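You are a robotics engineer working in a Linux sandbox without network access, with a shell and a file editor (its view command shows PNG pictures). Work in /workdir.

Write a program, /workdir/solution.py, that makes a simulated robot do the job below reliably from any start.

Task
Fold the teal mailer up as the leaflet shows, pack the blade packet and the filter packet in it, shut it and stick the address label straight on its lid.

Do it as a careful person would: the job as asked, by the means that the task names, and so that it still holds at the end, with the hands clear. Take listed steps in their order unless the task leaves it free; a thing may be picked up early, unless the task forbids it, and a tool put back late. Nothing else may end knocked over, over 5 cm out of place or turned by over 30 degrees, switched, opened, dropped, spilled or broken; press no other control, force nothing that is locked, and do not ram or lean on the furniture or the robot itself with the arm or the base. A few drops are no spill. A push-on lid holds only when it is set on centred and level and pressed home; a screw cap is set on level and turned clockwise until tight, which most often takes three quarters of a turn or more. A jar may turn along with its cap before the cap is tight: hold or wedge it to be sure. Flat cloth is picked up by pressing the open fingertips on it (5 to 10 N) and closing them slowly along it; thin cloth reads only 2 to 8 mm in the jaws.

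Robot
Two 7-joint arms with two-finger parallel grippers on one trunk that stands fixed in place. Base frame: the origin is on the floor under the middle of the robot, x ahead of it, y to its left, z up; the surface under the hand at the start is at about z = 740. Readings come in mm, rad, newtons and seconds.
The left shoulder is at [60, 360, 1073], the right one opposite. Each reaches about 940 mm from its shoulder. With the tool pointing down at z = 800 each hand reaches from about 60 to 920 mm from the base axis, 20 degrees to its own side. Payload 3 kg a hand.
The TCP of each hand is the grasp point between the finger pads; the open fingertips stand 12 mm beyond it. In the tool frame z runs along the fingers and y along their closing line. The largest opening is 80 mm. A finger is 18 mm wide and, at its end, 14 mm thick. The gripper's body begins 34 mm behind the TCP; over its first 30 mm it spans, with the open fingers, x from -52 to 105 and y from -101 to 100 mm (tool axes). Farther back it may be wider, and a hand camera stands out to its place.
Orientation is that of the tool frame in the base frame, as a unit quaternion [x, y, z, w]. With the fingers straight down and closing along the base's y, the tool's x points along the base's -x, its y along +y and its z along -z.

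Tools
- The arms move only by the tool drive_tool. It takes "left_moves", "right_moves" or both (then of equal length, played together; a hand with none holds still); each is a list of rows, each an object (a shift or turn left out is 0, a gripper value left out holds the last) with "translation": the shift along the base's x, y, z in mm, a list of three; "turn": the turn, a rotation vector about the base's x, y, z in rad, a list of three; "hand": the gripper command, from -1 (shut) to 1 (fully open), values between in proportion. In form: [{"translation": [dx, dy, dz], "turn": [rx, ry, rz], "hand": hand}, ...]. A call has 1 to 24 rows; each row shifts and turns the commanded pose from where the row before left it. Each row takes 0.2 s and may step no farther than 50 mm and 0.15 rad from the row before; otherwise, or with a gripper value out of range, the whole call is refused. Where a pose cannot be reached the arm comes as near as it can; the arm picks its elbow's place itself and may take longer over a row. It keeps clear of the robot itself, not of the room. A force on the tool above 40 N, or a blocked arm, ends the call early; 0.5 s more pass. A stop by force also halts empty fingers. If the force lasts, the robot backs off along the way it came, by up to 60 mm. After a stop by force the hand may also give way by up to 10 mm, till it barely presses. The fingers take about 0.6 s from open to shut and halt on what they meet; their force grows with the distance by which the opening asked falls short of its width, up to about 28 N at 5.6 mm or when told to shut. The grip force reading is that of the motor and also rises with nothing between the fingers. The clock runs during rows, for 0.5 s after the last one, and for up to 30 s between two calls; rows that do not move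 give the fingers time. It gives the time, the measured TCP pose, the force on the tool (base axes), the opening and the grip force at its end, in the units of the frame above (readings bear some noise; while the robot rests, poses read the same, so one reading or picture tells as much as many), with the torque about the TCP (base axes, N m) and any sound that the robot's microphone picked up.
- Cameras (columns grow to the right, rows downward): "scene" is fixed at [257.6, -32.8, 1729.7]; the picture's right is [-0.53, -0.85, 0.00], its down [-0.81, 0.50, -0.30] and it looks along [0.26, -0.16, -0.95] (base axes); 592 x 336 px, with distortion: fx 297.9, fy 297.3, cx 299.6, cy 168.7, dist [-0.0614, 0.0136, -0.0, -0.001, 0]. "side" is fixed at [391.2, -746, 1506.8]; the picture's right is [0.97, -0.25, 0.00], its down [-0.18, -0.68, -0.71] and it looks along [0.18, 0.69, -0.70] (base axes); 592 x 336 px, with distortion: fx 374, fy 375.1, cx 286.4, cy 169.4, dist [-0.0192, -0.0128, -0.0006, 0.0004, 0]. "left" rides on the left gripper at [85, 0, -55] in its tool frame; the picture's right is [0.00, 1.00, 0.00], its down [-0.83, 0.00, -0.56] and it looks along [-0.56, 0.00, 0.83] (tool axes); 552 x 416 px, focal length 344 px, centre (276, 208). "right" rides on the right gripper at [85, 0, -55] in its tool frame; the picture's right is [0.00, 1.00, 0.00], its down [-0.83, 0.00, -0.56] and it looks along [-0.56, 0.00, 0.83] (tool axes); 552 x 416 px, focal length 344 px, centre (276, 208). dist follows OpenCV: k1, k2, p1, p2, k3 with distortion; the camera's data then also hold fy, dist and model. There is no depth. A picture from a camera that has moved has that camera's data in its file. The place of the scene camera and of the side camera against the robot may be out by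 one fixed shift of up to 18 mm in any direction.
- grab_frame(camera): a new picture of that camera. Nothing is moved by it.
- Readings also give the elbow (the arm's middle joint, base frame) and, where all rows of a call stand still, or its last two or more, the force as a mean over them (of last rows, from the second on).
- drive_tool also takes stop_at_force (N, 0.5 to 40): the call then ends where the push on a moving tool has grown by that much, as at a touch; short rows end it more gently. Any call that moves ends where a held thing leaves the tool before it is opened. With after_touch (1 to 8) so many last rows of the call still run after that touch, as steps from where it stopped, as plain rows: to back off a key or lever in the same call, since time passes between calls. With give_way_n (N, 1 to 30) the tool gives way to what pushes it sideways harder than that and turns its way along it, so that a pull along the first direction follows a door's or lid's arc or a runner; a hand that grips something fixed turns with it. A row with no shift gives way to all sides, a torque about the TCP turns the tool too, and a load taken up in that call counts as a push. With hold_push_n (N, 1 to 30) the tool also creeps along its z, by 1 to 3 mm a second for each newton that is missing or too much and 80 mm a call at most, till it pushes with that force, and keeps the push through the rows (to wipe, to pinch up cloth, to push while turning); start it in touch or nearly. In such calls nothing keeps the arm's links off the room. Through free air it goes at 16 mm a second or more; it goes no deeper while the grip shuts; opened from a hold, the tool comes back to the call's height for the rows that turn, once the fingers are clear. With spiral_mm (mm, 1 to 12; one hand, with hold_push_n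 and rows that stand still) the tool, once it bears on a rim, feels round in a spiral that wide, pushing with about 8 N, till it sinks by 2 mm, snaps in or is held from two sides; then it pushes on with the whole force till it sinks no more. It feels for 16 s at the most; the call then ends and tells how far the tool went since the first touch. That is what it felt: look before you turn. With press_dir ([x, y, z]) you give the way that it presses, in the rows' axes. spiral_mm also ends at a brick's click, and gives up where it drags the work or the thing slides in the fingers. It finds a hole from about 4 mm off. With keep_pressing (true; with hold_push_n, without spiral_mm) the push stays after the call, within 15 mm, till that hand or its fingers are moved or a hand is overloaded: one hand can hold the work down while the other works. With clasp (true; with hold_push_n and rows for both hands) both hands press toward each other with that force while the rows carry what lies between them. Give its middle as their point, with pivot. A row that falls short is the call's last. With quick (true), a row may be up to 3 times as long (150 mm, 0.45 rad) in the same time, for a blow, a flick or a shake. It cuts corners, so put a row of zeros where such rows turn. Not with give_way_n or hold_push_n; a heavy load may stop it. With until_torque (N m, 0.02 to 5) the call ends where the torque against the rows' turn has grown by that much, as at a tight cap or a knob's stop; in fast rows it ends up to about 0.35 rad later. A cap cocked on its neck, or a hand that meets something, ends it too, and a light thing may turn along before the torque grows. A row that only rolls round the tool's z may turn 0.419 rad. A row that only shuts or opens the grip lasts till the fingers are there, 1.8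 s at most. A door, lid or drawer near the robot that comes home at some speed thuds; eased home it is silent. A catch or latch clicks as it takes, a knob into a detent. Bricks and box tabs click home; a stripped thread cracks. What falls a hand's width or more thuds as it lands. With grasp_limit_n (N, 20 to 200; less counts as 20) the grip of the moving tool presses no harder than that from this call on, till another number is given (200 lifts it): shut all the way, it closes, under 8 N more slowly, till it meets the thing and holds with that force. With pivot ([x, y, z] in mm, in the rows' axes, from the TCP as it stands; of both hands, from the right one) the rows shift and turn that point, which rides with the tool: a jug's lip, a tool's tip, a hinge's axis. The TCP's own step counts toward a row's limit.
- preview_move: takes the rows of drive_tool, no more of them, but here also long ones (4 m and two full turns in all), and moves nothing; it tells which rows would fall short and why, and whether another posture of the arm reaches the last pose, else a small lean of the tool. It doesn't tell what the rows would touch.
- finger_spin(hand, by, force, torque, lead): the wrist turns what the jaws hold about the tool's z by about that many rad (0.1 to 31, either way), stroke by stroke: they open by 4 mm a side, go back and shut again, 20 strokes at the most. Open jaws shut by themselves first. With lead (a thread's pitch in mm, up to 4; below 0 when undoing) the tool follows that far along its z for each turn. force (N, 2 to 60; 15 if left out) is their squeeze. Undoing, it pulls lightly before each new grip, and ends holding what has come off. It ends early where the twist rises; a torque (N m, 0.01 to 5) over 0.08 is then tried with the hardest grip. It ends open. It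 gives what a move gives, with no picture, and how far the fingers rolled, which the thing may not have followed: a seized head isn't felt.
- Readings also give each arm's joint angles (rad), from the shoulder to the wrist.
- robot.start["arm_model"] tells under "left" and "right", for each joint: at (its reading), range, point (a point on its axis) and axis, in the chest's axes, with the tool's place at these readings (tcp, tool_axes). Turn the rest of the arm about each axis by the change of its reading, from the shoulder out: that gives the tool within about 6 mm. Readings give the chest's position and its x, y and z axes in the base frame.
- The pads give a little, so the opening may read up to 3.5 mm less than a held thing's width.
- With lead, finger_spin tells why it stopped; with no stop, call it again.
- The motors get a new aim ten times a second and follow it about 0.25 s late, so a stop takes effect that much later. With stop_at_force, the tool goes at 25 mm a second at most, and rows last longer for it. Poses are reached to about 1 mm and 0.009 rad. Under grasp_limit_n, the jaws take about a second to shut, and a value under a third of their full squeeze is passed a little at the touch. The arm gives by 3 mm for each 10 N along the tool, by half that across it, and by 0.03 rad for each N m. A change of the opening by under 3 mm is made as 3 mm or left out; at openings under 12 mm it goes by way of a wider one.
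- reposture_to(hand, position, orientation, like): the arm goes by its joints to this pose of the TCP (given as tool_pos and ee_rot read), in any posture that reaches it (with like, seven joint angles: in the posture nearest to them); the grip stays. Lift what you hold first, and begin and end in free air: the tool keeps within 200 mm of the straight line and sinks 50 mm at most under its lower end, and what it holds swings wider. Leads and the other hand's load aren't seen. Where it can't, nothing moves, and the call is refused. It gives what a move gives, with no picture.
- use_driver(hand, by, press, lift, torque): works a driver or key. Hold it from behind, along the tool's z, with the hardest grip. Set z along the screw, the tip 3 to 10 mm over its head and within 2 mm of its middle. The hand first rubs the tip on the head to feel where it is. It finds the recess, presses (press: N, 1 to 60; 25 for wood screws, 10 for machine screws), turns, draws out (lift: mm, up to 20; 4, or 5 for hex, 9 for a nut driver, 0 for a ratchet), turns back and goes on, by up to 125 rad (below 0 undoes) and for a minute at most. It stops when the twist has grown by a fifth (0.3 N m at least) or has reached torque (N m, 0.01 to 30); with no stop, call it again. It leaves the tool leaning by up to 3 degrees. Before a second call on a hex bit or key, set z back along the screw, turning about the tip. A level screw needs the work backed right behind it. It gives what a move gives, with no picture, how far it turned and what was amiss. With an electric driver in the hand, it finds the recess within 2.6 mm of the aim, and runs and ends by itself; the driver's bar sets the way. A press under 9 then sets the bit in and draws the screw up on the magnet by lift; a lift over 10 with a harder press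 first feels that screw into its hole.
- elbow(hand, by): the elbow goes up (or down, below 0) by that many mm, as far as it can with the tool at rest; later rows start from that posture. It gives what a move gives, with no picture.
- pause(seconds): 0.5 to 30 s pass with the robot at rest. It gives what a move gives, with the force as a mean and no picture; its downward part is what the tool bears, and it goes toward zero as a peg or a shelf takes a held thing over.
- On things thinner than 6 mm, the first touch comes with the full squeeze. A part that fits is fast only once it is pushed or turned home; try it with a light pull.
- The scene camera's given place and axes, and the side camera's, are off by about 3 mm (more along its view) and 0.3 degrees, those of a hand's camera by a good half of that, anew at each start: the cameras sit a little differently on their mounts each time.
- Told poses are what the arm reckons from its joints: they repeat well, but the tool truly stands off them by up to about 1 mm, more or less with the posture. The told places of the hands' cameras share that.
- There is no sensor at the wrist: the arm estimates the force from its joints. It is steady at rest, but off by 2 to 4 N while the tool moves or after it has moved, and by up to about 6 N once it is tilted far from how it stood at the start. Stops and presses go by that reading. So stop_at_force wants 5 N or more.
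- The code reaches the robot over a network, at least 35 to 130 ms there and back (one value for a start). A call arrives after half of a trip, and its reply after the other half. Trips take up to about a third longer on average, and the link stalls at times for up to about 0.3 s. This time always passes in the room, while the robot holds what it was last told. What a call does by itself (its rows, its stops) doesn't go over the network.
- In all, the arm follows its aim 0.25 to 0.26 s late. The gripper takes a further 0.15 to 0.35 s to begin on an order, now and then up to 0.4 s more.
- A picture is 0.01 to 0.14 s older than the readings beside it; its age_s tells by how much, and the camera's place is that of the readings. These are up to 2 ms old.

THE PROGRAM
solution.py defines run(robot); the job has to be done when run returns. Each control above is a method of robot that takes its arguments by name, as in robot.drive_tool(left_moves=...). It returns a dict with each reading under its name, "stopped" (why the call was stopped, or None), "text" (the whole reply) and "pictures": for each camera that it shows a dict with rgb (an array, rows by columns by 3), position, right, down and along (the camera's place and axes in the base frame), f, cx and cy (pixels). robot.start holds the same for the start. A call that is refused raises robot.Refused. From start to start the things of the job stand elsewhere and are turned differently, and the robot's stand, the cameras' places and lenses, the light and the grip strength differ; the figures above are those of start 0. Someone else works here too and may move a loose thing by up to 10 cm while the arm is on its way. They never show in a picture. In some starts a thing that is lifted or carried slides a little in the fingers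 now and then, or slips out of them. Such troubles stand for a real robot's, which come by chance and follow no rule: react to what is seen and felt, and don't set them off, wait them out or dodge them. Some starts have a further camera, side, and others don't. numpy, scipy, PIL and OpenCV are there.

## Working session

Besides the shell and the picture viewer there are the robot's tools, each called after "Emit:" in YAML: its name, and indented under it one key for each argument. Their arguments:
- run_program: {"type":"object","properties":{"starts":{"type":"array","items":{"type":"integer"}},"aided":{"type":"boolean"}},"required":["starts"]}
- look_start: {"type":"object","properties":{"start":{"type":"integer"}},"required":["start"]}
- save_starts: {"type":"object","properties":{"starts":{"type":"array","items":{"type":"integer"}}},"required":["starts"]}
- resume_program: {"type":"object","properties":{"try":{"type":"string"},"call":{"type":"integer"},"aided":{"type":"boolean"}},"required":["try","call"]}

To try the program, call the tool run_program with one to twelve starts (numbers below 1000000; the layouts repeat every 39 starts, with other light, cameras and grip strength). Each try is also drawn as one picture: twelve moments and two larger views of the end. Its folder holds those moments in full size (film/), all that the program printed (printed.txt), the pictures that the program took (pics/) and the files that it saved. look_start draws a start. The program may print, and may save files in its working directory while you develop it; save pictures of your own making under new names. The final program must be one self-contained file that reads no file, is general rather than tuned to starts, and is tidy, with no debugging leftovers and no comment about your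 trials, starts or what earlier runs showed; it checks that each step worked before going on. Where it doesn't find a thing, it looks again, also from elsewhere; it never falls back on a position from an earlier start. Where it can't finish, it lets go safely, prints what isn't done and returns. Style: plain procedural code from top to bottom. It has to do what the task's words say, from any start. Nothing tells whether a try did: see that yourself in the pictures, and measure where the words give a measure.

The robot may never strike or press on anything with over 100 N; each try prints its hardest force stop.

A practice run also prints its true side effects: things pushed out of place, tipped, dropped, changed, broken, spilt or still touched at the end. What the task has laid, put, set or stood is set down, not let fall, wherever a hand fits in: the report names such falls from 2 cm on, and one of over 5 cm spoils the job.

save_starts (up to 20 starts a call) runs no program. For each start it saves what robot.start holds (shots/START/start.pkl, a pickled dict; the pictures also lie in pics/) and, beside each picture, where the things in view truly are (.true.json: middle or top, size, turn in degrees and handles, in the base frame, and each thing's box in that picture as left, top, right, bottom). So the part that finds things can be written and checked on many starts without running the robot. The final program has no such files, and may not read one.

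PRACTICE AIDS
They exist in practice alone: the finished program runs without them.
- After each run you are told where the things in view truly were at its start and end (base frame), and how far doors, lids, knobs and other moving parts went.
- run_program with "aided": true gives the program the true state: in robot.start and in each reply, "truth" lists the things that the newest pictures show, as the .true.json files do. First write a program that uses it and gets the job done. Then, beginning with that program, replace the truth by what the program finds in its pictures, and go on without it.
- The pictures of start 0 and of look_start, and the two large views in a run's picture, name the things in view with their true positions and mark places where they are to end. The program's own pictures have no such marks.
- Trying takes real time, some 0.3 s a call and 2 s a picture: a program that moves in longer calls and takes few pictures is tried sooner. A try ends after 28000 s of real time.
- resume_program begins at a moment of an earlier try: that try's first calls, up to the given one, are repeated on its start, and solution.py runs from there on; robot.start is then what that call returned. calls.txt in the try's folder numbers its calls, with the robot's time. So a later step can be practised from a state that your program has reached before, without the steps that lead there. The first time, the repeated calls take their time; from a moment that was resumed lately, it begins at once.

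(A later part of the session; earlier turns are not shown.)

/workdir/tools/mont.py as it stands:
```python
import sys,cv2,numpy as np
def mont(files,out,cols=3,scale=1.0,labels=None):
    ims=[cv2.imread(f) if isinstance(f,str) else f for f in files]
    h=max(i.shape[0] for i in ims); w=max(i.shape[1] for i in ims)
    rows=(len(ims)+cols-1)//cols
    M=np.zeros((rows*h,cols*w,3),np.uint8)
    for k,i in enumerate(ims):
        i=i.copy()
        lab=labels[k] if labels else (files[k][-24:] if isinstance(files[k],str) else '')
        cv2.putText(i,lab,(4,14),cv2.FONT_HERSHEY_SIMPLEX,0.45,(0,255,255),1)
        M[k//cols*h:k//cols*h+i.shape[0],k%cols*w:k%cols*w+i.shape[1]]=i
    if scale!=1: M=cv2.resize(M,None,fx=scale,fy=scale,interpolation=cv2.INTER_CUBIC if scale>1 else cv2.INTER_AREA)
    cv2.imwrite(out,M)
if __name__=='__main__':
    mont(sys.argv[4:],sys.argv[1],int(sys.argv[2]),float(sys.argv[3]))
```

View /workdir/out/m.png

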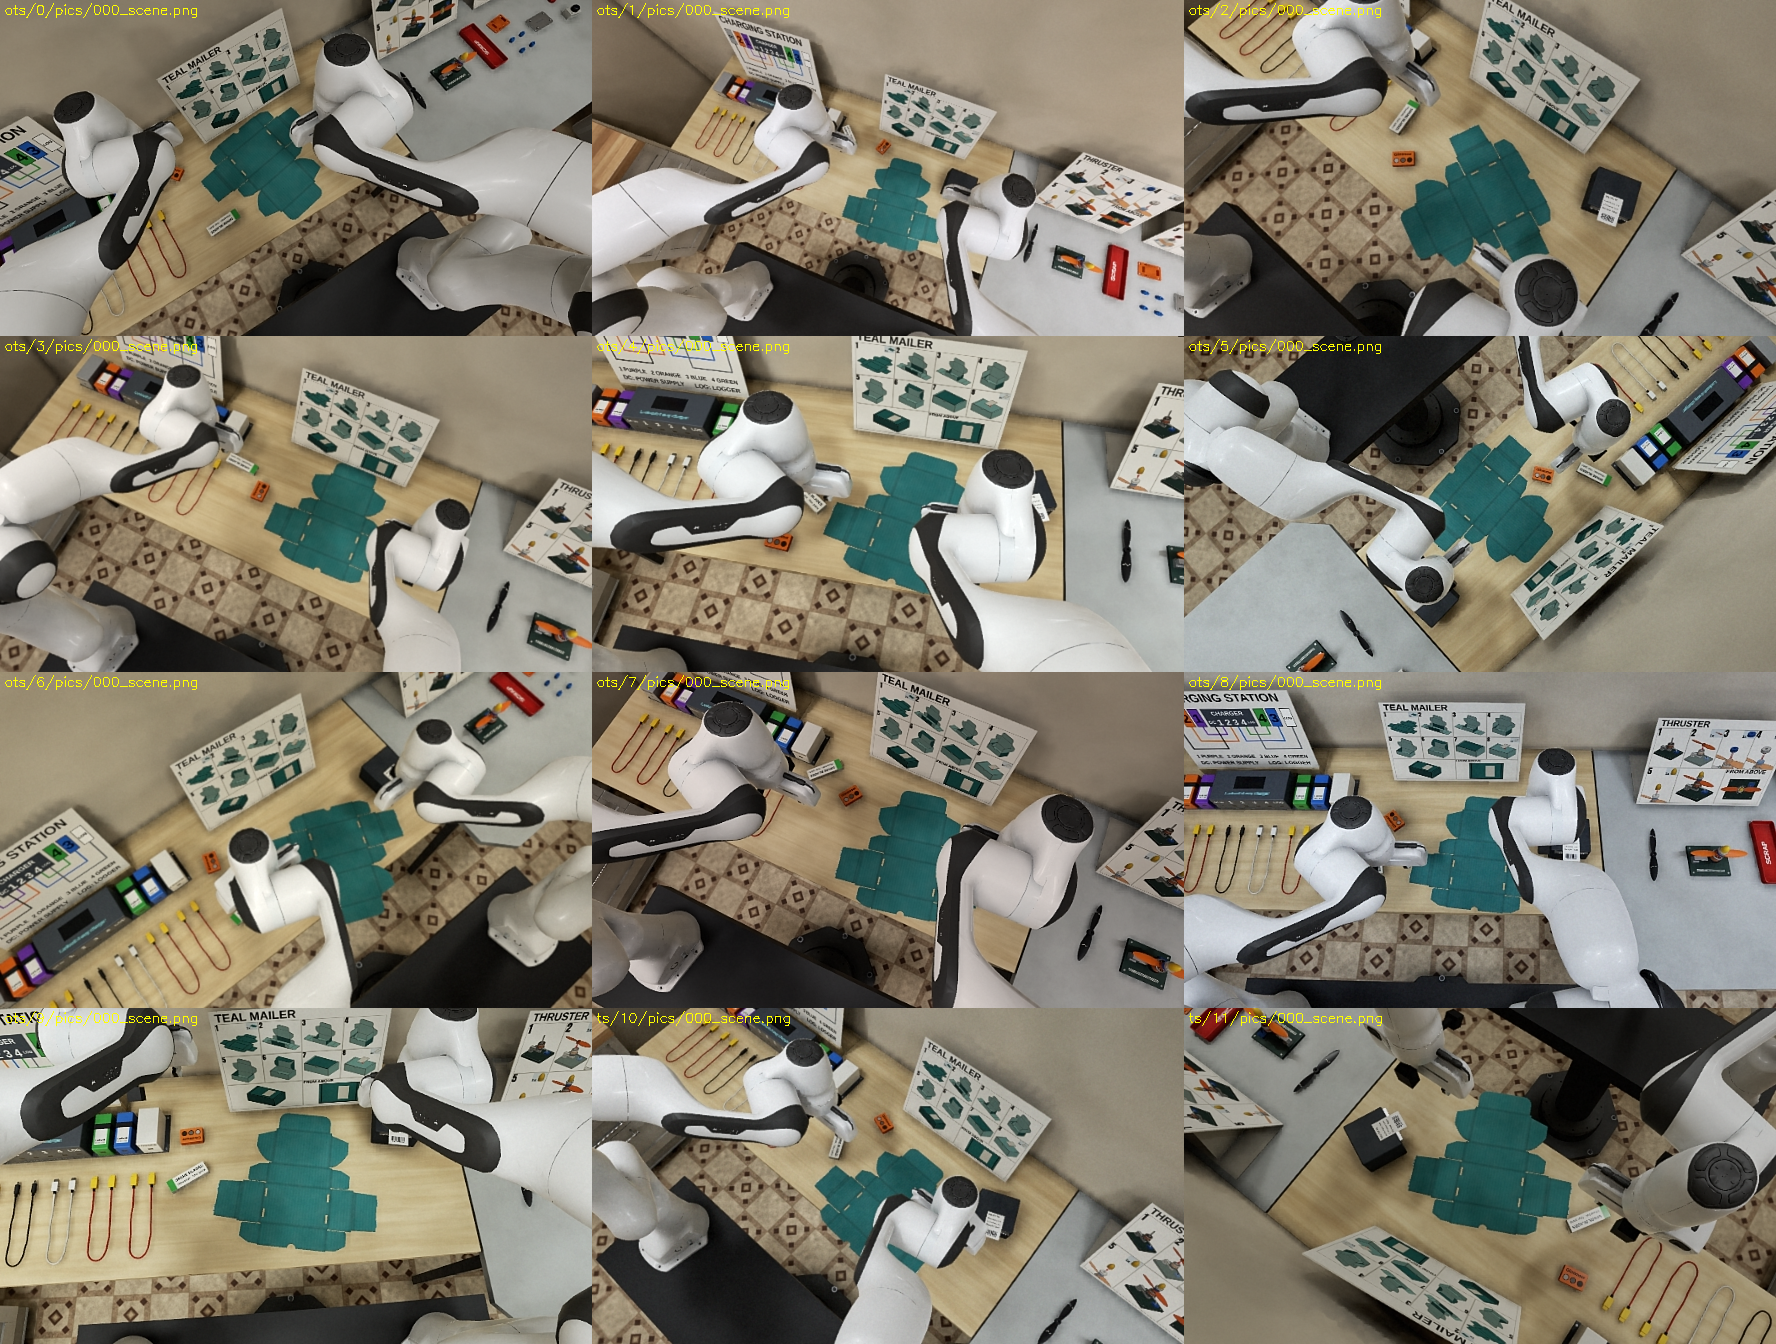

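```bash
cd /workdir; cat > tools/geo.py <<'E'
import json,glob,pickle,numpy as np
acc={}
for s in range(39):
    th={}
    for f in glob.glob(f'shots/{s}/pics/*.true.json'):
        for t in json.load(open(f))['things']:
            th[t['name']]=t
    m=th['teal mailer']; c=np.array(m['centre']); a=np.radians(m['yaw'])
    R=np.array([[np.cos(a),np.sin(a),0],[-np.sin(a),np.cos(a),0],[0,0,1]])
    for n,t in th.items():
        if n.startswith('teal mailer '):
            d=acc.setdefault(n,{})
            for k in('centre','pivot','top'):
                if k in t: d.setdefault(k,[]).append(R@(np.array(t[k])-c))
            if 'handles' in t: d.setdefault('h',[]).append(R@(np.array(t['handles'][0])-c))
            if 'axis' in t: d.setdefault('axis',[]).append(R@np.array(t['axis']))
            if 'shut_open' in t: d.setdefault('so',[]).append(t['shut_open'])
        if n=='mailer leaflet': print(s,t, m)
for n in sorted(acc):
    print(n,{k:np.round(np.mean(v,0),1).tolist() for k,v in acc[n].items()})
E
python3 tools/geo.py
cat > solution.py <<'E'
import numpy as np, cv2, json
from scipy.spatial.transform import Rotation as Rot
def run(robot):
    st=robot.start
    print(json.dumps(st.get('truth')))
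    print([a for a in dir(robot) if not a.startswith('_')])
    def go(hand,p,R):
        r=robot.pause(seconds=0.5)
        p0=np.array(r[hand+'_tool_pos']);R0=Rot.from_quat(r[hand+'_ee_rot'])
        dv=(R*R0.inv()).as_rotvec(); dp=np.array(p)-p0
        n=int(max(np.linalg.norm(dp)/45,np.linalg.norm(dv)/0.14))+1
        r=robot.drive_tool(**{hand+'_moves':[{'translation':(dp/n).tolist(),'turn':(dv/n).tolist()}]*n})
        print(r['text'], list(r.keys()), list(r.get('pictures',{}).keys()))
    D=Rot.from_quat([0,1,0,0])
    go('left',[500,350,1050],D)
    # look at leaflet
    go('right',[650,-60,1000],Rot.from_rotvec([0,-0.45,0])*D)
    robot.grab_frame(camera='right')
    go('right',[740,-120,960],Rot.from_rotvec([0,-0.45,0])*D)
    robot.grab_frame(camera='right')
    go('right',[740,20,960],Rot.from_rotvec([0,-0.45,0])*D)
    robot.grab_frame(camera='right')
    go('right',[550,-100,1050],Rot.from_rotvec([0,0.597,0])*D)
    robot.grab_frame(camera='right')
    robot.grab_frame(camera='scene')
E
```

```text
9 {'name': 'mailer leaflet', 'centre': [779.0, -90.0, 885.0], 'size': [420.0, 136.0, 290.0], 'yaw': -90.0, 'tilt': 0, 'foot_top_z': [740.0, 1030.0], 'box': [0, 145, 202, 416]} {'name': 'teal mailer', 'centre': [422.0, -48.0, 741.0], 'size': [176.0, 108.0, 3.0], 'yaw': -100.0, 'tilt': 0, 'foot_top_z': [740.0, 743.0]}
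teal mailer back wall {'centre': [-0.1, 83.2, 0.0], 'pivot': [-0.1, 54.2, 0.0], 'axis': [1.0, 0.0, 0.0], 'so': [90.0, 0.0]}
teal mailer front wall {'centre': [0.0, -82.8, 0.0], 'pivot': [0.0, -54.1, 0.0], 'axis': [-1.0, -0.0, 0.0], 'so': [90.0, 0.0]}
teal mailer inside {'top': [0.0, 4.0, 2.0]}
teal mailer left back ear {'centre': [-108.7, 81.5, 0.0], 'pivot': [-85.0, 83.6, 0.0], 'h': [-127.0, 77.6, 0.0], 'axis': [-0.0, 1.0, 0.0], 'so': [90.0, 0.0]}
teal mailer left front ear {'centre': [-108.5, -81.9, 0.0], 'pivot': [-84.5, -84.0, 0.0], 'h': [-126.7, -78.1, 0.0], 'axis': [-0.0, 1.0, 0.0], 'so': [90.0, 0.0]}
teal mailer left inner wall {'centre': [-181.6, -0.3, 0.0], 'pivot': [-153.1, -0.2, 0.0], 'h': [-202.3, -0.2, 0.0], 'axis': [-0.0, 1.0, 0.0], 'so': [90.0, 0.0]}
teal mailer left lid wing {'centre': [-98.2, 165.0, 0.0], 'pivot': [-77.0, 162.7, 0.0], 'h': [-118.0, 175.8, 0.0], 'axis': [-0.0, 1.0, 0.0], 'so': [90.0, 0.0]}
teal mailer left outer wall {'centre': [-117.5, -0.1, 0.0], 'pivot': [-88.2, -0.3, 0.0], 'axis': [-0.0, 1.0, 0.0], 'so': [90.0, 0.0]}
teal mailer left wall top {'centre': [-149.9, -0.2, 0.0], 'pivot': [-146.3, -0.2, 0.0], 'axis': [-0.0, 1.0, 0.0], 'so': [90.0, 0.0]}
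teal mailer lid {'centre': [-0.2, 164.3, 0.0], 'pivot': [-0.2, 112.0, 0.0], 'axis': [1.0, 0.0, 0.0], 'so': [90.0, 0.0]}
teal mailer right back ear {'centre': [108.5, 81.8, 0.0], 'pivot': [85.0, 83.8, 0.0], 'h': [126.8, 77.9, 0.0], 'axis': [0.0, -1.0, 0.0], 'so': [90.0, 0.0]}
teal mailer right front ear {'centre': [108.7, -81.7, 0.0], 'pivot': [85.1, -83.9, 0.0], 'h': [127.1, -77.8, 0.0], 'axis': [0.0, -1.0, 0.0], 'so': [90.0, 0.0]}
teal mailer right inner wall {'centre': [181.7, 0.1, 0.0], 'pivot': [153.1, 0.2, 0.0], 'h': [202.4, 0.2, 0.0], 'axis': [0.0, -1.0, 0.0], 'so': [90.0, 0.0]}
teal mailer right lid wing {'centre': [98.1, 165.3, 0.0], 'pivot': [76.9, 162.9, 0.0], 'h': [117.8, 176.1, 0.0], 'axis': [0.0, -1.0, 0.0], 'so': [90.0, 0.0]}
teal mailer right outer wall {'centre': [117.6, 0.0, 0.0], 'pivot': [88.3, -0.1, 0.0], 'axis': [0.0, -1.0, 0.0], 'so': [90.0, 0.0]}
teal mailer right wall top {'centre': [149.9, 0.1, 0.0], 'pivot': [146.4, 0.2, 0.0], 'axis': [0.0, -1.0, 0.0], 'so': [90.0, 0.0]}
teal mailer tuck flap {'centre': [-0.4, 242.2, 0.0], 'pivot': [-0.6, 216.6, 0.0], 'h': [-0.7, 260.1, 0.0], 'axis': [1.0, 0.0, 0.0], 'so': [90.0, 0.0]}
```

Emit:
run_program:
  starts: [31]
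  aided: true

```text
start 31: the program ran to its end; ended at 15 s after 15 calls; force stops 0; side effects: none; picture: runs/003_start31/film.png
truly, at the start (base frame, mm): teal mailer middle [595.0, -122.0, 741.0], turned -90.0 degrees; blade packet middle [574.0, 214.0, 748.0], turned 47.0 degrees; teal mailer inside top [599.0, -122.0, 743.0], turned -90.0 degrees; filter packet middle [721.0, 181.0, 748.0], turned -72.0 degrees; address label middle [614.0, -404.0, 815.0], turned -94.0 degrees; teal mailer right front ear middle [514.0, -231.0, 741.0], turned to -0.0 degrees (shut 90.0, open 0.0); teal mailer right outer wall middle [595.0, -240.0, 741.0], turned to -0.0 degrees (shut 90.0, open 0.0); teal mailer right wall top middle [596.0, -272.0, 741.0], turned to 0.0 degrees (shut 90.0, open 0.0); teal mailer right inner wall middle [596.0, -304.0, 741.0], turned to 0.0 degrees (shut 90.0, open 0.0); teal mailer left inner wall middle [594.0, 59.0, 741.0], turned to 0.0 degrees (shut 90.0, open 0.0); teal mailer front wall middle [512.0, -123.0, 741.0], turned to 0.0 degrees (shut 90.0, open 0.0); teal mailer left wall top middle [594.0, 28.0, 741.0], turned to 0.0 degrees (shut 90.0, open 0.0); label feeder middle [659.0, -407.0, 777.0], turned -94.0 degrees; teal mailer left front ear middle [512.0, -14.0, 741.0], turned to -0.0 degrees (shut 90.0, open 0.0); teal mailer right back ear middle [677.0, -230.0, 741.0], turned to 0.0 degrees (shut 90.0, open 0.0); teal mailer left outer wall middle [594.0, -5.0, 741.0], turned to -0.0 degrees (shut 90.0, open 0.0)
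truly, at the end (base frame, mm): teal mailer middle [595.0, -122.0, 741.0], turned -90.0 degrees; blade packet middle [574.0, 214.0, 748.0], turned 47.0 degrees; teal mailer inside top [599.0, -122.0, 743.0], turned -90.0 degrees; filter packet middle [721.0, 181.0, 748.0], turned -72.0 degrees; address label middle [614.0, -404.0, 815.0], turned -94.0 degrees; teal mailer front wall middle [512.0, -123.0, 741.0], turned to 0.0 degrees (shut 90.0, open 0.0); teal mailer left front ear middle [512.0, -14.0, 741.0], turned to -0.0 degrees (shut 90.0, open 0.0); red charging lead middle [603.0, 355.0, 743.0]; teal mailer left outer wall middle [594.0, -5.0, 741.0], turned to -0.0 degrees (shut 90.0, open 0.0); teal mailer back wall middle [678.0, -122.0, 741.0], turned to -0.0 degrees (shut 90.0, open 0.0); teal mailer left wall top middle [594.0, 28.0, 741.0], turned to 0.0 degrees (shut 90.0, open 0.0); teal mailer right front ear middle [514.0, -231.0, 741.0], turned to -0.0 degrees (shut 90.0, open 0.0); teal mailer right outer wall middle [595.0, -240.0, 741.0], turned to -0.0 degrees (shut 90.0, open 0.0); red charging lead middle [603.0, 463.0, 743.0]; teal mailer left back ear middle [676.0, -13.0, 741.0], turned to 0.0 degrees (shut 90.0, open 0.0); teal mailer left inner wall middle [594.0, 59.0, 741.0], turned to 0.0 degrees (shut 90.0, open 0.0)
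truly, parts that move: teal mailer right front ear turns from 90 (shut) to 0 (open) degrees: -0 at the start, -0 to -0 on the way, -0 at the end; teal mailer right outer wall turns from 90 (shut) to 0 (open) degrees: -0 at the start, -0 to -0 on the way, -0 at the end; teal mailer right wall top turns from 90 (shut) to 0 (open) degrees: 0 at the start, 0 to 0 on the way, 0 at the end; teal mailer right inner wall turns from 90 (shut) to 0 (open) degrees: 0 at the start, 0 to 0 on the way, 0 at the end; teal mailer left inner wall turns from 90 (shut) to 0 (open) degrees: 0 at the start, 0 to 0 on the way, 0 at the end; teal mailer front wall turns from 90 (shut) to 0 (open) degrees: 0 at the start, 0 to 0 on the way, 0 at the end; teal mailer left wall top turns from 90 (shut) to 0 (open) degrees: 0 at the start, 0 to 0 on the way, 0 at the end; teal mailer left front ear turns from 90 (shut) to 0 (open) degrees: -0 at the start, -0 to -0 on the way, -0 at the end
tool's z of", 'chest position', 'chest axes', 'truth', 'pictures'] []
time: 10.7
left_tool_pos: [499.9, 349.7, 1049.8]
left_ee_rot: [-0.001, 1.0, 0.0, 0.0]
left_ft_force: [0.9, 0.0, -0.2]
left_ft_torque: [0.0, 0.22, 0.05]
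left_finger_gap: 79.9
left_finger_force: 0.1
left_joint angles: [0.14, -0.3, -0.113, 2.452, -0.04, 0.988, 0.056]
left_elbow: [46.2, 371.0, 1399.2]
right_tool_pos: [740.8, 19.3, 960.3]
right_ee_rot: [0.0, 0.975, -0.002, 0.221]
right_ft_force: [0.7, 2.3, -0.5]
right_ft_torque: [-0.27, 0.0, -0.17]
right_finger_gap: 79.9
right_finger_force: 0.1
right_joint angles: [0.4, 0.674, 0.166, 1.497, -0.545, 0.649, 0.895]
right_elbow: [295.1, -245.7, 1269.1]
right joints allow a turn about the tool's z of: [1.92, -4.712]
chest position: [-0.2, -0.2, 1073.0]
chest axes: [[1.0, 0.0, 0.0001], [0.0, 1.0, 0.0001], [-0.0001, -0.0001, 1.0]] ['stopped', 'text', 'time', 'left_tool_pos', 'left_ee_rot', 'left_ft_force', 'left_ft_torque', 'left_finger_gap', 'left_finger_force', 'left_joint angles', 'left_elbow', 'right_tool_pos', 'right_ee_rot', 'right_ft_force', 'right_ft_torque', 'right_finger_gap', 'right_finger_force', 'right_joint angles', 'right_elbow', "right joints allow a turn about the tool's z of", 'chest position', 'chest axes', 'truth', 'pictures'] []
time: 14.3
left_tool_pos: [500.1, 349.6, 1049.8]
left_ee_rot: [-0.001, 1.0, 0.0, 0.0]
left_ft_force: [0.3, 0.5, -1.2]
left_ft_torque: [-0.14, 0.2, -0.1]
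left_finger_gap: 79.9
left_finger_force: 0.1
left_joint angles: [0.14, -0.3, -0.113, 2.452, -0.04, 0.988, 0.056]
left_elbow: [46.2, 371.0, 1399.2]
right_tool_pos: [550.1, -100.0, 1050.3]
right_ee_rot: [-0.002, 0.957, 0.003, -0.29]
right_ft_force: [0.4, -1.4, -1.0]
right_ft_torque: [0.24, -0.11, -0.23]
right_finger_gap: 79.9
right_finger_force: 0.0
right_joint angles: [0.075, 0.412, 0.393, 1.571, 0.11, 1.716, 0.463]
right_elbow: [253.2, -314.1, 1332.0]
right joints allow a turn about the tool's z of: [1.571, -4.887]
chest position: [-0.1, -0.1, 1073.0]
chest axes: [[1.0, -0.0001, -0.0001], [0.0001, 1.0, 0.0001], [0.0001, -0.0001, 1.0]] ['stopped', 'text', 'time', 'left_tool_pos', 'left_ee_rot', 'left_ft_force', 'left_ft_torque', 'left_finger_gap', 'left_finger_force', 'left_joint angles', 'left_elbow', 'right_tool_pos', 'right_ee_rot', 'right_ft_force', 'right_ft_torque', 'right_finger_gap', 'right_finger_force', 'right_joint angles', 'right_elbow', "right joints allow a turn about the tool's z of", 'chest position', 'chest axes', 'truth', 'pictures'] []
```

```bash
cd /workdir; ls -R runs/003_start31 | head -60; cat runs/003_start31/calls.txt; head -c 1500 runs/003_start31/printed.txt; grep -n "drive_tool" runs/003_start31/printed.txt | head -2
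```

```text
runs/003_start31:
calls.txt
film
film.png
pics
printed.txt
solution.py

runs/003_start31/film:
00_0s.png
01_0s.png
02_6s.png
03_6s.png
04_6s.png
05_11s.png
06_11s.png
07_15s.png
08_15s.png
09_15s.png
10_15s.png
11_15s.png

runs/003_start31/pics:
000_left.json
000_left.png
000_right.json
000_right.png
000_scene.json
000_scene.png
000_side.json
000_side.png
006_right.json
006_right.png
009_right.json
009_right.png
013_right.json
013_right.png
016_right.json
016_right.png
017_scene.json
017_scene.png
1 1.1 s pause
2 2.8 s drive_tool
3 3.9 s pause
4 5.7 s drive_tool
5 5.8 s grab_frame
6 6.9 s pause
7 8.1 s drive_tool
8 8.2 s grab_frame
9 9.3 s pause
10 10.7 s drive_tool
11 10.8 s grab_frame
12 11.9 s pause
13 14.3 s drive_tool
14 14.4 s grab_frame
15 14.5 s grab_frame
[{"name": "teal mailer", "centre": [595.0, -122.0, 741.0], "size": [176.0, 108.0, 3.0], "yaw": -90.0, "tilt": 0, "foot_top_z": [740.0, 743.0]}, {"name": "blade packet", "centre": [574.0, 214.0, 748.0], "size": [110.0, 34.0, 17.0], "yaw": 47.0, "tilt": 0, "foot_top_z": [740.0, 757.0]}, {"name": "teal mailer inside", "top": [599.0, -122.0, 743.0], "size": [132.0, 81.0], "yaw": -90.0}, {"name": "filter packet", "centre": [721.0, 181.0, 748.0], "size": [62.0, 42.0, 17.0], "yaw": -72.0, "tilt": 0, "foot_top_z": [740.0, 757.0]}, {"name": "address label", "centre": [614.0, -404.0, 815.0], "size": [50.0, 75.0, 0.0], "yaw": -94.0, "tilt": 0, "foot_top_z": [815.0, 816.0]}, {"name": "teal mailer right front ear", "centre": [514.0, -231.0, 741.0], "handles": [[518.0, -250.0, 741.0]], "moves": "turns", "axis": [-1.0, -0.01, 0.0], "pivot": [511.0, -208.0, 741.0], "now": -0.0, "shut_open": [90.0, 0.0]}, {"name": "teal mailer right outer wall", "centre": [595.0, -240.0, 741.0], "moves": "turns", "axis": [-1.0, -0.01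, 0.0], "pivot": [595.0, -210.0, 741.0], "now": -0.0, "shut_open": [90.0, 0.0]}, {"name": "teal mailer right wall top", "centre": [596.0, -272.0, 741.0], "moves": "turns", "axis": [-1.0, -0.01, 0.0], "pivot": [596.0, -268.0, 741.0], "now": 0.0, "shut_open": [90.0, 0.0]}, {"name": "teal mailer right inner wall", "centre": [596.0, -304.0, 741.0], "handles": [[596.0, -325.0, 741.0]], "moves": "turns", "axis": [-1.0, -0.01, 0.0], "pivot": [596.0, -275.0, 741.0], "now": 0.0, "shut_open
```

```bash
cd /workdir; python3 - <<'E'
import cv2,sys
sys.path.insert(0,'tools')
from mont import mont
p='runs/003_start31/pics/'
ims=[cv2.rotate(cv2.imread(p+n+'_right.png'),cv2.ROTATE_180) for n in('006','009','013','016')]
mont(ims,'out/m.png',2,1.7)
E
grep -n "^\[\'" runs/003_start31/printed.txt | head -2
```

```text
(no output)
```

View /workdir/out/m.png

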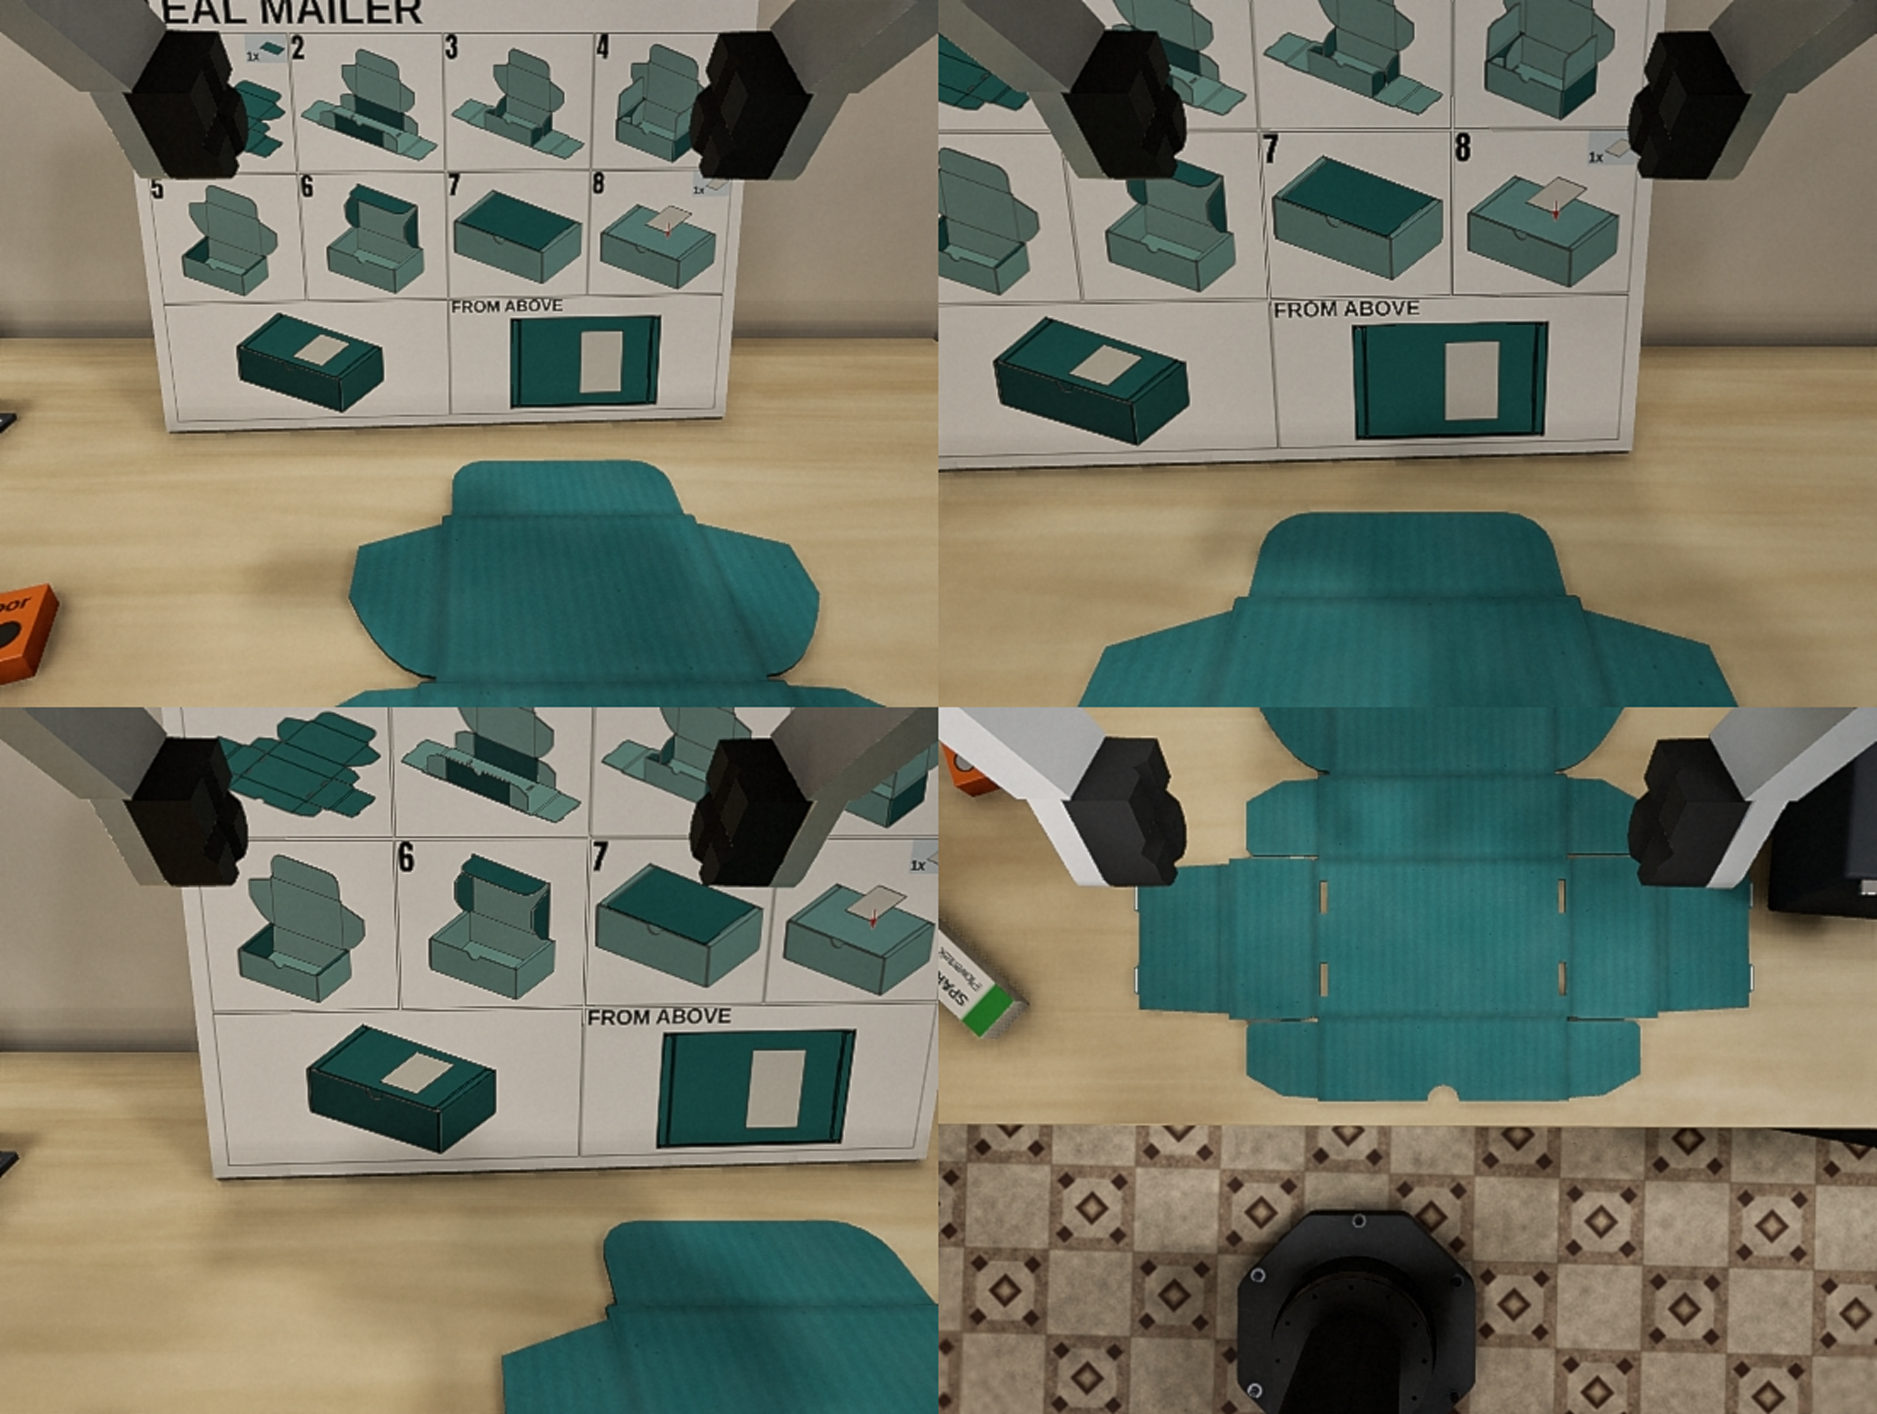

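```bash
cd /workdir; cat > solution.py <<'E'
import numpy as np, cv2, json, os
from scipy.spatial.transform import Rotation as Rot
def run(robot):
    st=robot.start
    def go(hand,p,R,g=None):
        r=robot.pause(seconds=0.5)
        p0=np.array(r[hand+'_tool_pos']);R0=Rot.from_quat(r[hand+'_ee_rot'])
        dv=(R*R0.inv()).as_rotvec(); dp=np.array(p)-p0
        n=int(max(np.linalg.norm(dp)/45,np.linalg.norm(dv)/0.14))+1
        row={'translation':(dp/n).tolist(),'turn':(dv/n).tolist()}
        if g is not None: row['hand']=g
        r=robot.drive_tool(**{hand+'_moves':[row]*n+[{}]*2})
        print(hand,p,r[hand+'_tool_pos'],r[hand+'_ee_rot'],r['stopped'],r[hand+'_finger_gap'])
    def look(hand,c,t,up):
        c=np.array(c,float);a=np.array(t)-c;a/=np.linalg.norm(a)
        d=np.array(up,float);d-=a*(d@a);d/=np.linalg.norm(d)
        # d: picture's up
        x=-0.5626*a+0.8267*d; z=0.8267*a+0.5626*d
        M=np.c_[x,np.cross(z,x),z]
        go(hand,c-M@[85,0,-55],Rot.from_matrix(M))
        robot.grab_frame(camera=hand)
    D=Rot.from_quat([0,1,0,0])
    go('left',[550,150,1000],D,1)
    look('right',[550,-130,1000],[550,150,1030],[0,0,-1])
    go('left',[550,150,1000],Rot.from_rotvec([0,0,-np.pi/2])*D,1)
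    robot.grab_frame(camera='right')
    go('left',[550,150,1000],Rot.from_rotvec([0,0,-np.pi/2])*D,-1)
    robot.grab_frame(camera='right')
    go('left',[550,350,1050],D,1)
    look('right',[560,-404,950],[620,-404,815],[-1,0,0])
    look('right',[520,-300,900],[610,-404,815],[0,0,-1])
    print(os.getcwd(), os.path.exists('/workdir/tools'))
E
```

```text
(no output)
```

Emit:
run_program:
  starts: [31]
  aided: true

```text
start 31: the program ran to its end; ended at 28 s after 19 calls; force stops 0; side effects: none; picture: runs/004_start31/film.png
truly, at the start (base frame, mm): teal mailer middle [595.0, -122.0, 741.0], turned -90.0 degrees; blade packet middle [574.0, 214.0, 748.0], turned 47.0 degrees; teal mailer inside top [599.0, -122.0, 743.0], turned -90.0 degrees; filter packet middle [721.0, 181.0, 748.0], turned -72.0 degrees; address label middle [614.0, -404.0, 815.0], turned -94.0 degrees; teal mailer right front ear middle [514.0, -231.0, 741.0], turned to -0.0 degrees (shut 90.0, open 0.0); teal mailer right outer wall middle [595.0, -240.0, 741.0], turned to -0.0 degrees (shut 90.0, open 0.0); teal mailer right wall top middle [596.0, -272.0, 741.0], turned to 0.0 degrees (shut 90.0, open 0.0); teal mailer right inner wall middle [596.0, -304.0, 741.0], turned to 0.0 degrees (shut 90.0, open 0.0); teal mailer left inner wall middle [594.0, 59.0, 741.0], turned to 0.0 degrees (shut 90.0, open 0.0); teal mailer front wall middle [512.0, -123.0, 741.0], turned to 0.0 degrees (shut 90.0, open 0.0); teal mailer left wall top middle [594.0, 28.0, 741.0], turned to 0.0 degrees (shut 90.0, open 0.0); label feeder middle [659.0, -407.0, 777.0], turned -94.0 degrees; teal mailer left front ear middle [512.0, -14.0, 741.0], turned to -0.0 degrees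 (shut 90.0, open 0.0); teal mailer right back ear middle [677.0, -230.0, 741.0], turned to 0.0 degrees (shut 90.0, open 0.0); teal mailer left outer wall middle [594.0, -5.0, 741.0], turned to -0.0 degrees (shut 90.0, open 0.0)
truly, at the end (base frame, mm): teal mailer middle [595.0, -122.0, 741.0], turned -90.0 degrees; blade packet middle [574.0, 214.0, 748.0], turned 47.0 degrees; teal mailer inside top [599.0, -122.0, 743.0], turned -90.0 degrees; filter packet middle [721.0, 181.0, 748.0], turned -72.0 degrees; address label middle [614.0, -404.0, 815.0], turned -94.0 degrees; label feeder middle [659.0, -407.0, 777.0], turned -94.0 degrees; teal mailer right inner wall middle [596.0, -304.0, 741.0], turned to 0.0 degrees (shut 90.0, open 0.0); teal mailer right wall top middle [596.0, -272.0, 741.0], turned to 0.0 degrees (shut 90.0, open 0.0); teal mailer right outer wall middle [595.0, -240.0, 741.0], turned to -0.0 degrees (shut 90.0, open 0.0); teal mailer right front ear middle [514.0, -231.0, 741.0], turned to -0.0 degrees (shut 90.0, open 0.0); teal mailer right back ear middle [677.0, -230.0, 741.0], turned to 0.0 degrees (shut 90.0, open 0.0); teal mailer right lid wing middle [760.0, -219.0, 741.0], turned to 0.0 degrees (shut 90.0, open 0.0); teal mailer front wall middle [512.0, -123.0, 741.0], turned to 0.0 degrees (shut 90.0, open 0.0); teal mailer back wall middle [678.0, -122.0, 741.0], turned to -0.0 degrees (shut 90.0, open 0.0); red charging lead middle [603.0, 355.0, 743.0]; red charging lead middle [603.0, 463.0, 743.0]
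truly, parts that move: teal mailer right front ear turns from 90 (shut) to 0 (open) degrees: -0 at the start, -0 to -0 on the way, -0 at the end; teal mailer right outer wall turns from 90 (shut) to 0 (open) degrees: -0 at the start, -0 to -0 on the way, -0 at the end; teal mailer right wall top turns from 90 (shut) to 0 (open) degrees: 0 at the start, 0 to 0 on the way, 0 at the end; teal mailer right inner wall turns from 90 (shut) to 0 (open) degrees: 0 at the start, 0 to 0 on the way, 0 at the end; teal mailer left inner wall turns from 90 (shut) to 0 (open) degrees: 0 at the start, 0 to 0 on the way, 0 at the end; teal mailer front wall turns from 90 (shut) to 0 (open) degrees: 0 at the start, 0 to 0 on the way, 0 at the end; teal mailer left wall top turns from 90 (shut) to 0 (open) degrees: 0 at the start, 0 to 0 on the way, 0 at the end; teal mailer left front ear turns from 90 (shut) to 0 (open) degrees: -0 at the start, -0 to -0 on the way, -0 at the end
left [550, 150, 1000] [550.1, 150.3, 999.9] [-0.001, 1.0, 0.0, 0.0] None 79.9
right [ 550.          -41.43097107 1049.04112078] [550.4, -41.6, 1048.6] [-0.605, 0.607, 0.364, 0.365] None 79.9
left [550, 150, 1000] [549.7, 150.1, 1000.2] [0.707, 0.707, -0.001, -0.002] None 79.9
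left [550, 150, 1000] [550.3, 149.8, 1000.1] [0.707, 0.707, 0.001, 0.002] None 0.0
left [550, 350, 1050] [549.9, 350.6, 1050.5] [0.001, 1.0, -0.002, 0.002] None 79.4
right [ 633.8254643  -404.          880.72298192] [634.0, -403.7, 880.6] [-0.003, 0.996, 0.0, -0.091] None 79.9
right [ 585.45866881 -375.64112841  884.40875942] [585.6, -375.9, 884.1] [0.408, 0.889, -0.083, 0.19] None 79.9
/workdir/runs/004_start31 True
```

```bash
cd /workdir; ls runs/004_start31/pics/*.png; python3 tools/mont.py out/m.png 3 1.2 $(ls runs/004_start31/pics/*right.png | tail -5) runs/004_start31/film/06*; for f in $(ls runs/004_start31/pics/*right.json | tail -5); do cat $f; echo; done
```

```text
runs/004_start31/pics/000_left.png
runs/004_start31/pics/000_right.png
runs/004_start31/pics/000_scene.png
runs/004_start31/pics/000_side.png
runs/004_start31/pics/006_right.png
runs/004_start31/pics/009_right.png
runs/004_start31/pics/013_right.png
runs/004_start31/pics/019_right.png
runs/004_start31/pics/023_right.png
{"position": [548.4, -130.6, 1000.5], "right": [-1.0, 0.0008, -0.0004], "down": [-0.0004, -0.1091, 0.9941], "along": [0.0007, 0.9941, 0.1091], "f": 343.7, "cx": 276.0, "cy": 208.0, "age_s": 0.022}
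{"position": [548.3, -130.6, 1000.5], "right": [-1.0, 0.0009, -0.0002], "down": [-0.0003, -0.1089, 0.9941], "along": [0.0008, 0.9941, 0.1089], "f": 343.7, "cx": 276.0, "cy": 208.0, "age_s": 0.034}
{"position": [548.3, -130.6, 1000.5], "right": [-1.0, 0.0009, -0.0002], "down": [-0.0002, -0.1089, 0.9941], "along": [0.0009, 0.9941, 0.1089], "f": 343.7, "cx": 276.0, "cy": 208.0, "age_s": 0.045}
{"position": [558.8, -404.5, 951.2], "right": [-0.0075, 1.0, 0.0017], "down": [0.9149, 0.0062, 0.4038], "along": [0.4038, 0.0046, -0.9149], "f": 343.7, "cx": 276.0, "cy": 208.0, "age_s": 0.044}
{"position": [518.3, -300.8, 900.7], "right": [0.7556, 0.655, 0.0083], "down": [0.3413, -0.4045, 0.8484], "along": [0.5591, -0.6383, -0.5292], "f": 343.7, "cx": 276.0, "cy": 208.0, "age_s": 0.042}
```

View /workdir/out/m.png

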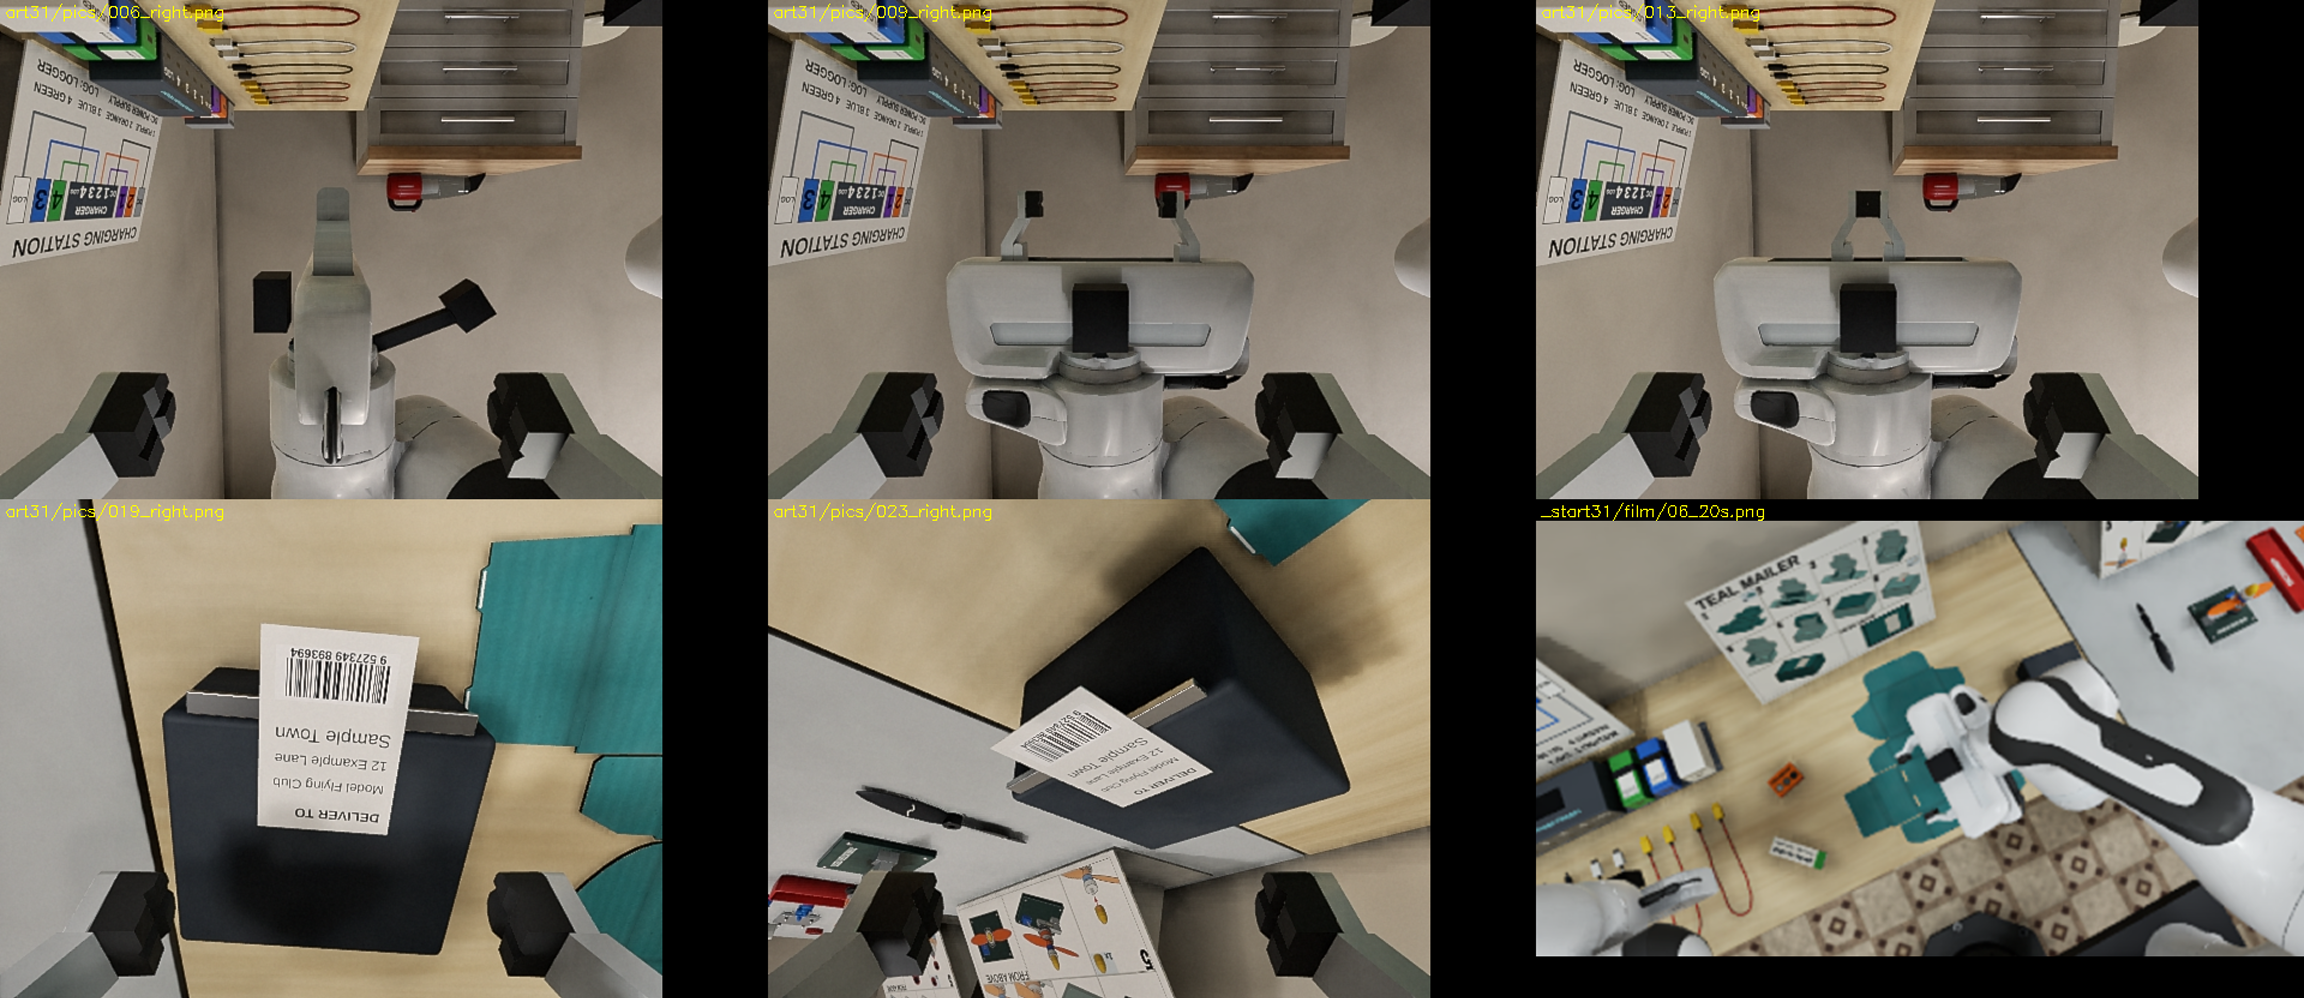

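```bash
cd /workdir; cat > tools/rect.py <<'E'
import cv2,json,numpy as np
def load(f):
    c=json.load(open(f+'.json')); c['rgb']=cv2.imread(f+'.png'); return c
def proj(c,P):
    d=P-np.array(c['position']); z=d@np.array(c['along']); x=d@np.array(c['right'])/z; y=d@np.array(c['down'])/z
    if 'dist' in c:
        k1,k2,p1,p2,k3=c['dist']; r=x*x+y*y; s=1+k1*r+k2*r*r+k3*r**3
        x,y=x*s+2*p1*x*y+p2*(r+2*x*x), y*s+p1*(r+2*y*y)+2*p2*x*y
    return np.stack([c['cx']+c['f']*x,c['cy']+c.get('fy',c['f'])*y],-1)
def rect(c,o,a,b,ar,br,s,grid=10):
    A,B=np.meshgrid(np.arange(ar[0],ar[1],1/s),np.arange(br[1],br[0],-1/s))
    P=np.array(o,float)+A[...,None]*np.array(a,float)+B[...,None]*np.array(b,float)
    q=proj(c,P).astype(np.float32)-0.5
    im=cv2.remap(c['rgb'],q[...,0],q[...,1],cv2.INTER_CUBIC)
    if grid:
        ov=im.copy()
        for g in range(int(np.ceil(ar[0]/grid))*grid,int(ar[1]),grid):
            x=int((g-ar[0])*s); cv2.line(ov,(x,0),(x,im.shape[0]),(0,0,255),1); cv2.putText(im,str(g),(x+1,10),0,0.35,(0,255,255),1); cv2.putText(ov,str(g),(x+1,10),0,0.35,(0,255,255),1)
        for g in range(int(np.ceil(br[0]/grid))*grid,int(br[1]),grid):
            y=int((br[1]-g)*s); cv2.line(ov,(0,y),(im.shape[1],y),(0,0,255),1); cv2.putText(im,str(g),(1,y-1),0,0.35,(0,255,255),1); cv2.putText(ov,str(g),(1,y-1),0,0.35,(0,255,255),1)
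        im=cv2.addWeighted(im,0.7,ov,0.3,0)
    return im
E
python3 - <<'E'
import sys; sys.path.insert(0,'tools')
from rect import *; from mont import mont
p='runs/004_start31/pics/'
ims=[rect(load(p+'006_right'),[550,100,1000],[1,0,0],[0,0,1],(-110,70),(-20,130),5),
rect(load(p+'009_right'),[550,141,1000],[1,0,0],[0,0,1],(-110,70),(-20,130),5),
rect(load(p+'013_right'),[550,141,1000],[1,0,0],[0,0,1],(-110,70),(-20,130),5),
rect(load('runs/003_start31/pics/016_right'),[595,-122,743],[0,-1,0],[1,0,0],(-20,220),(-120,80),3.75)]
mont(ims,'out/m.png',2,1)
E
```

```text
(no output)
```

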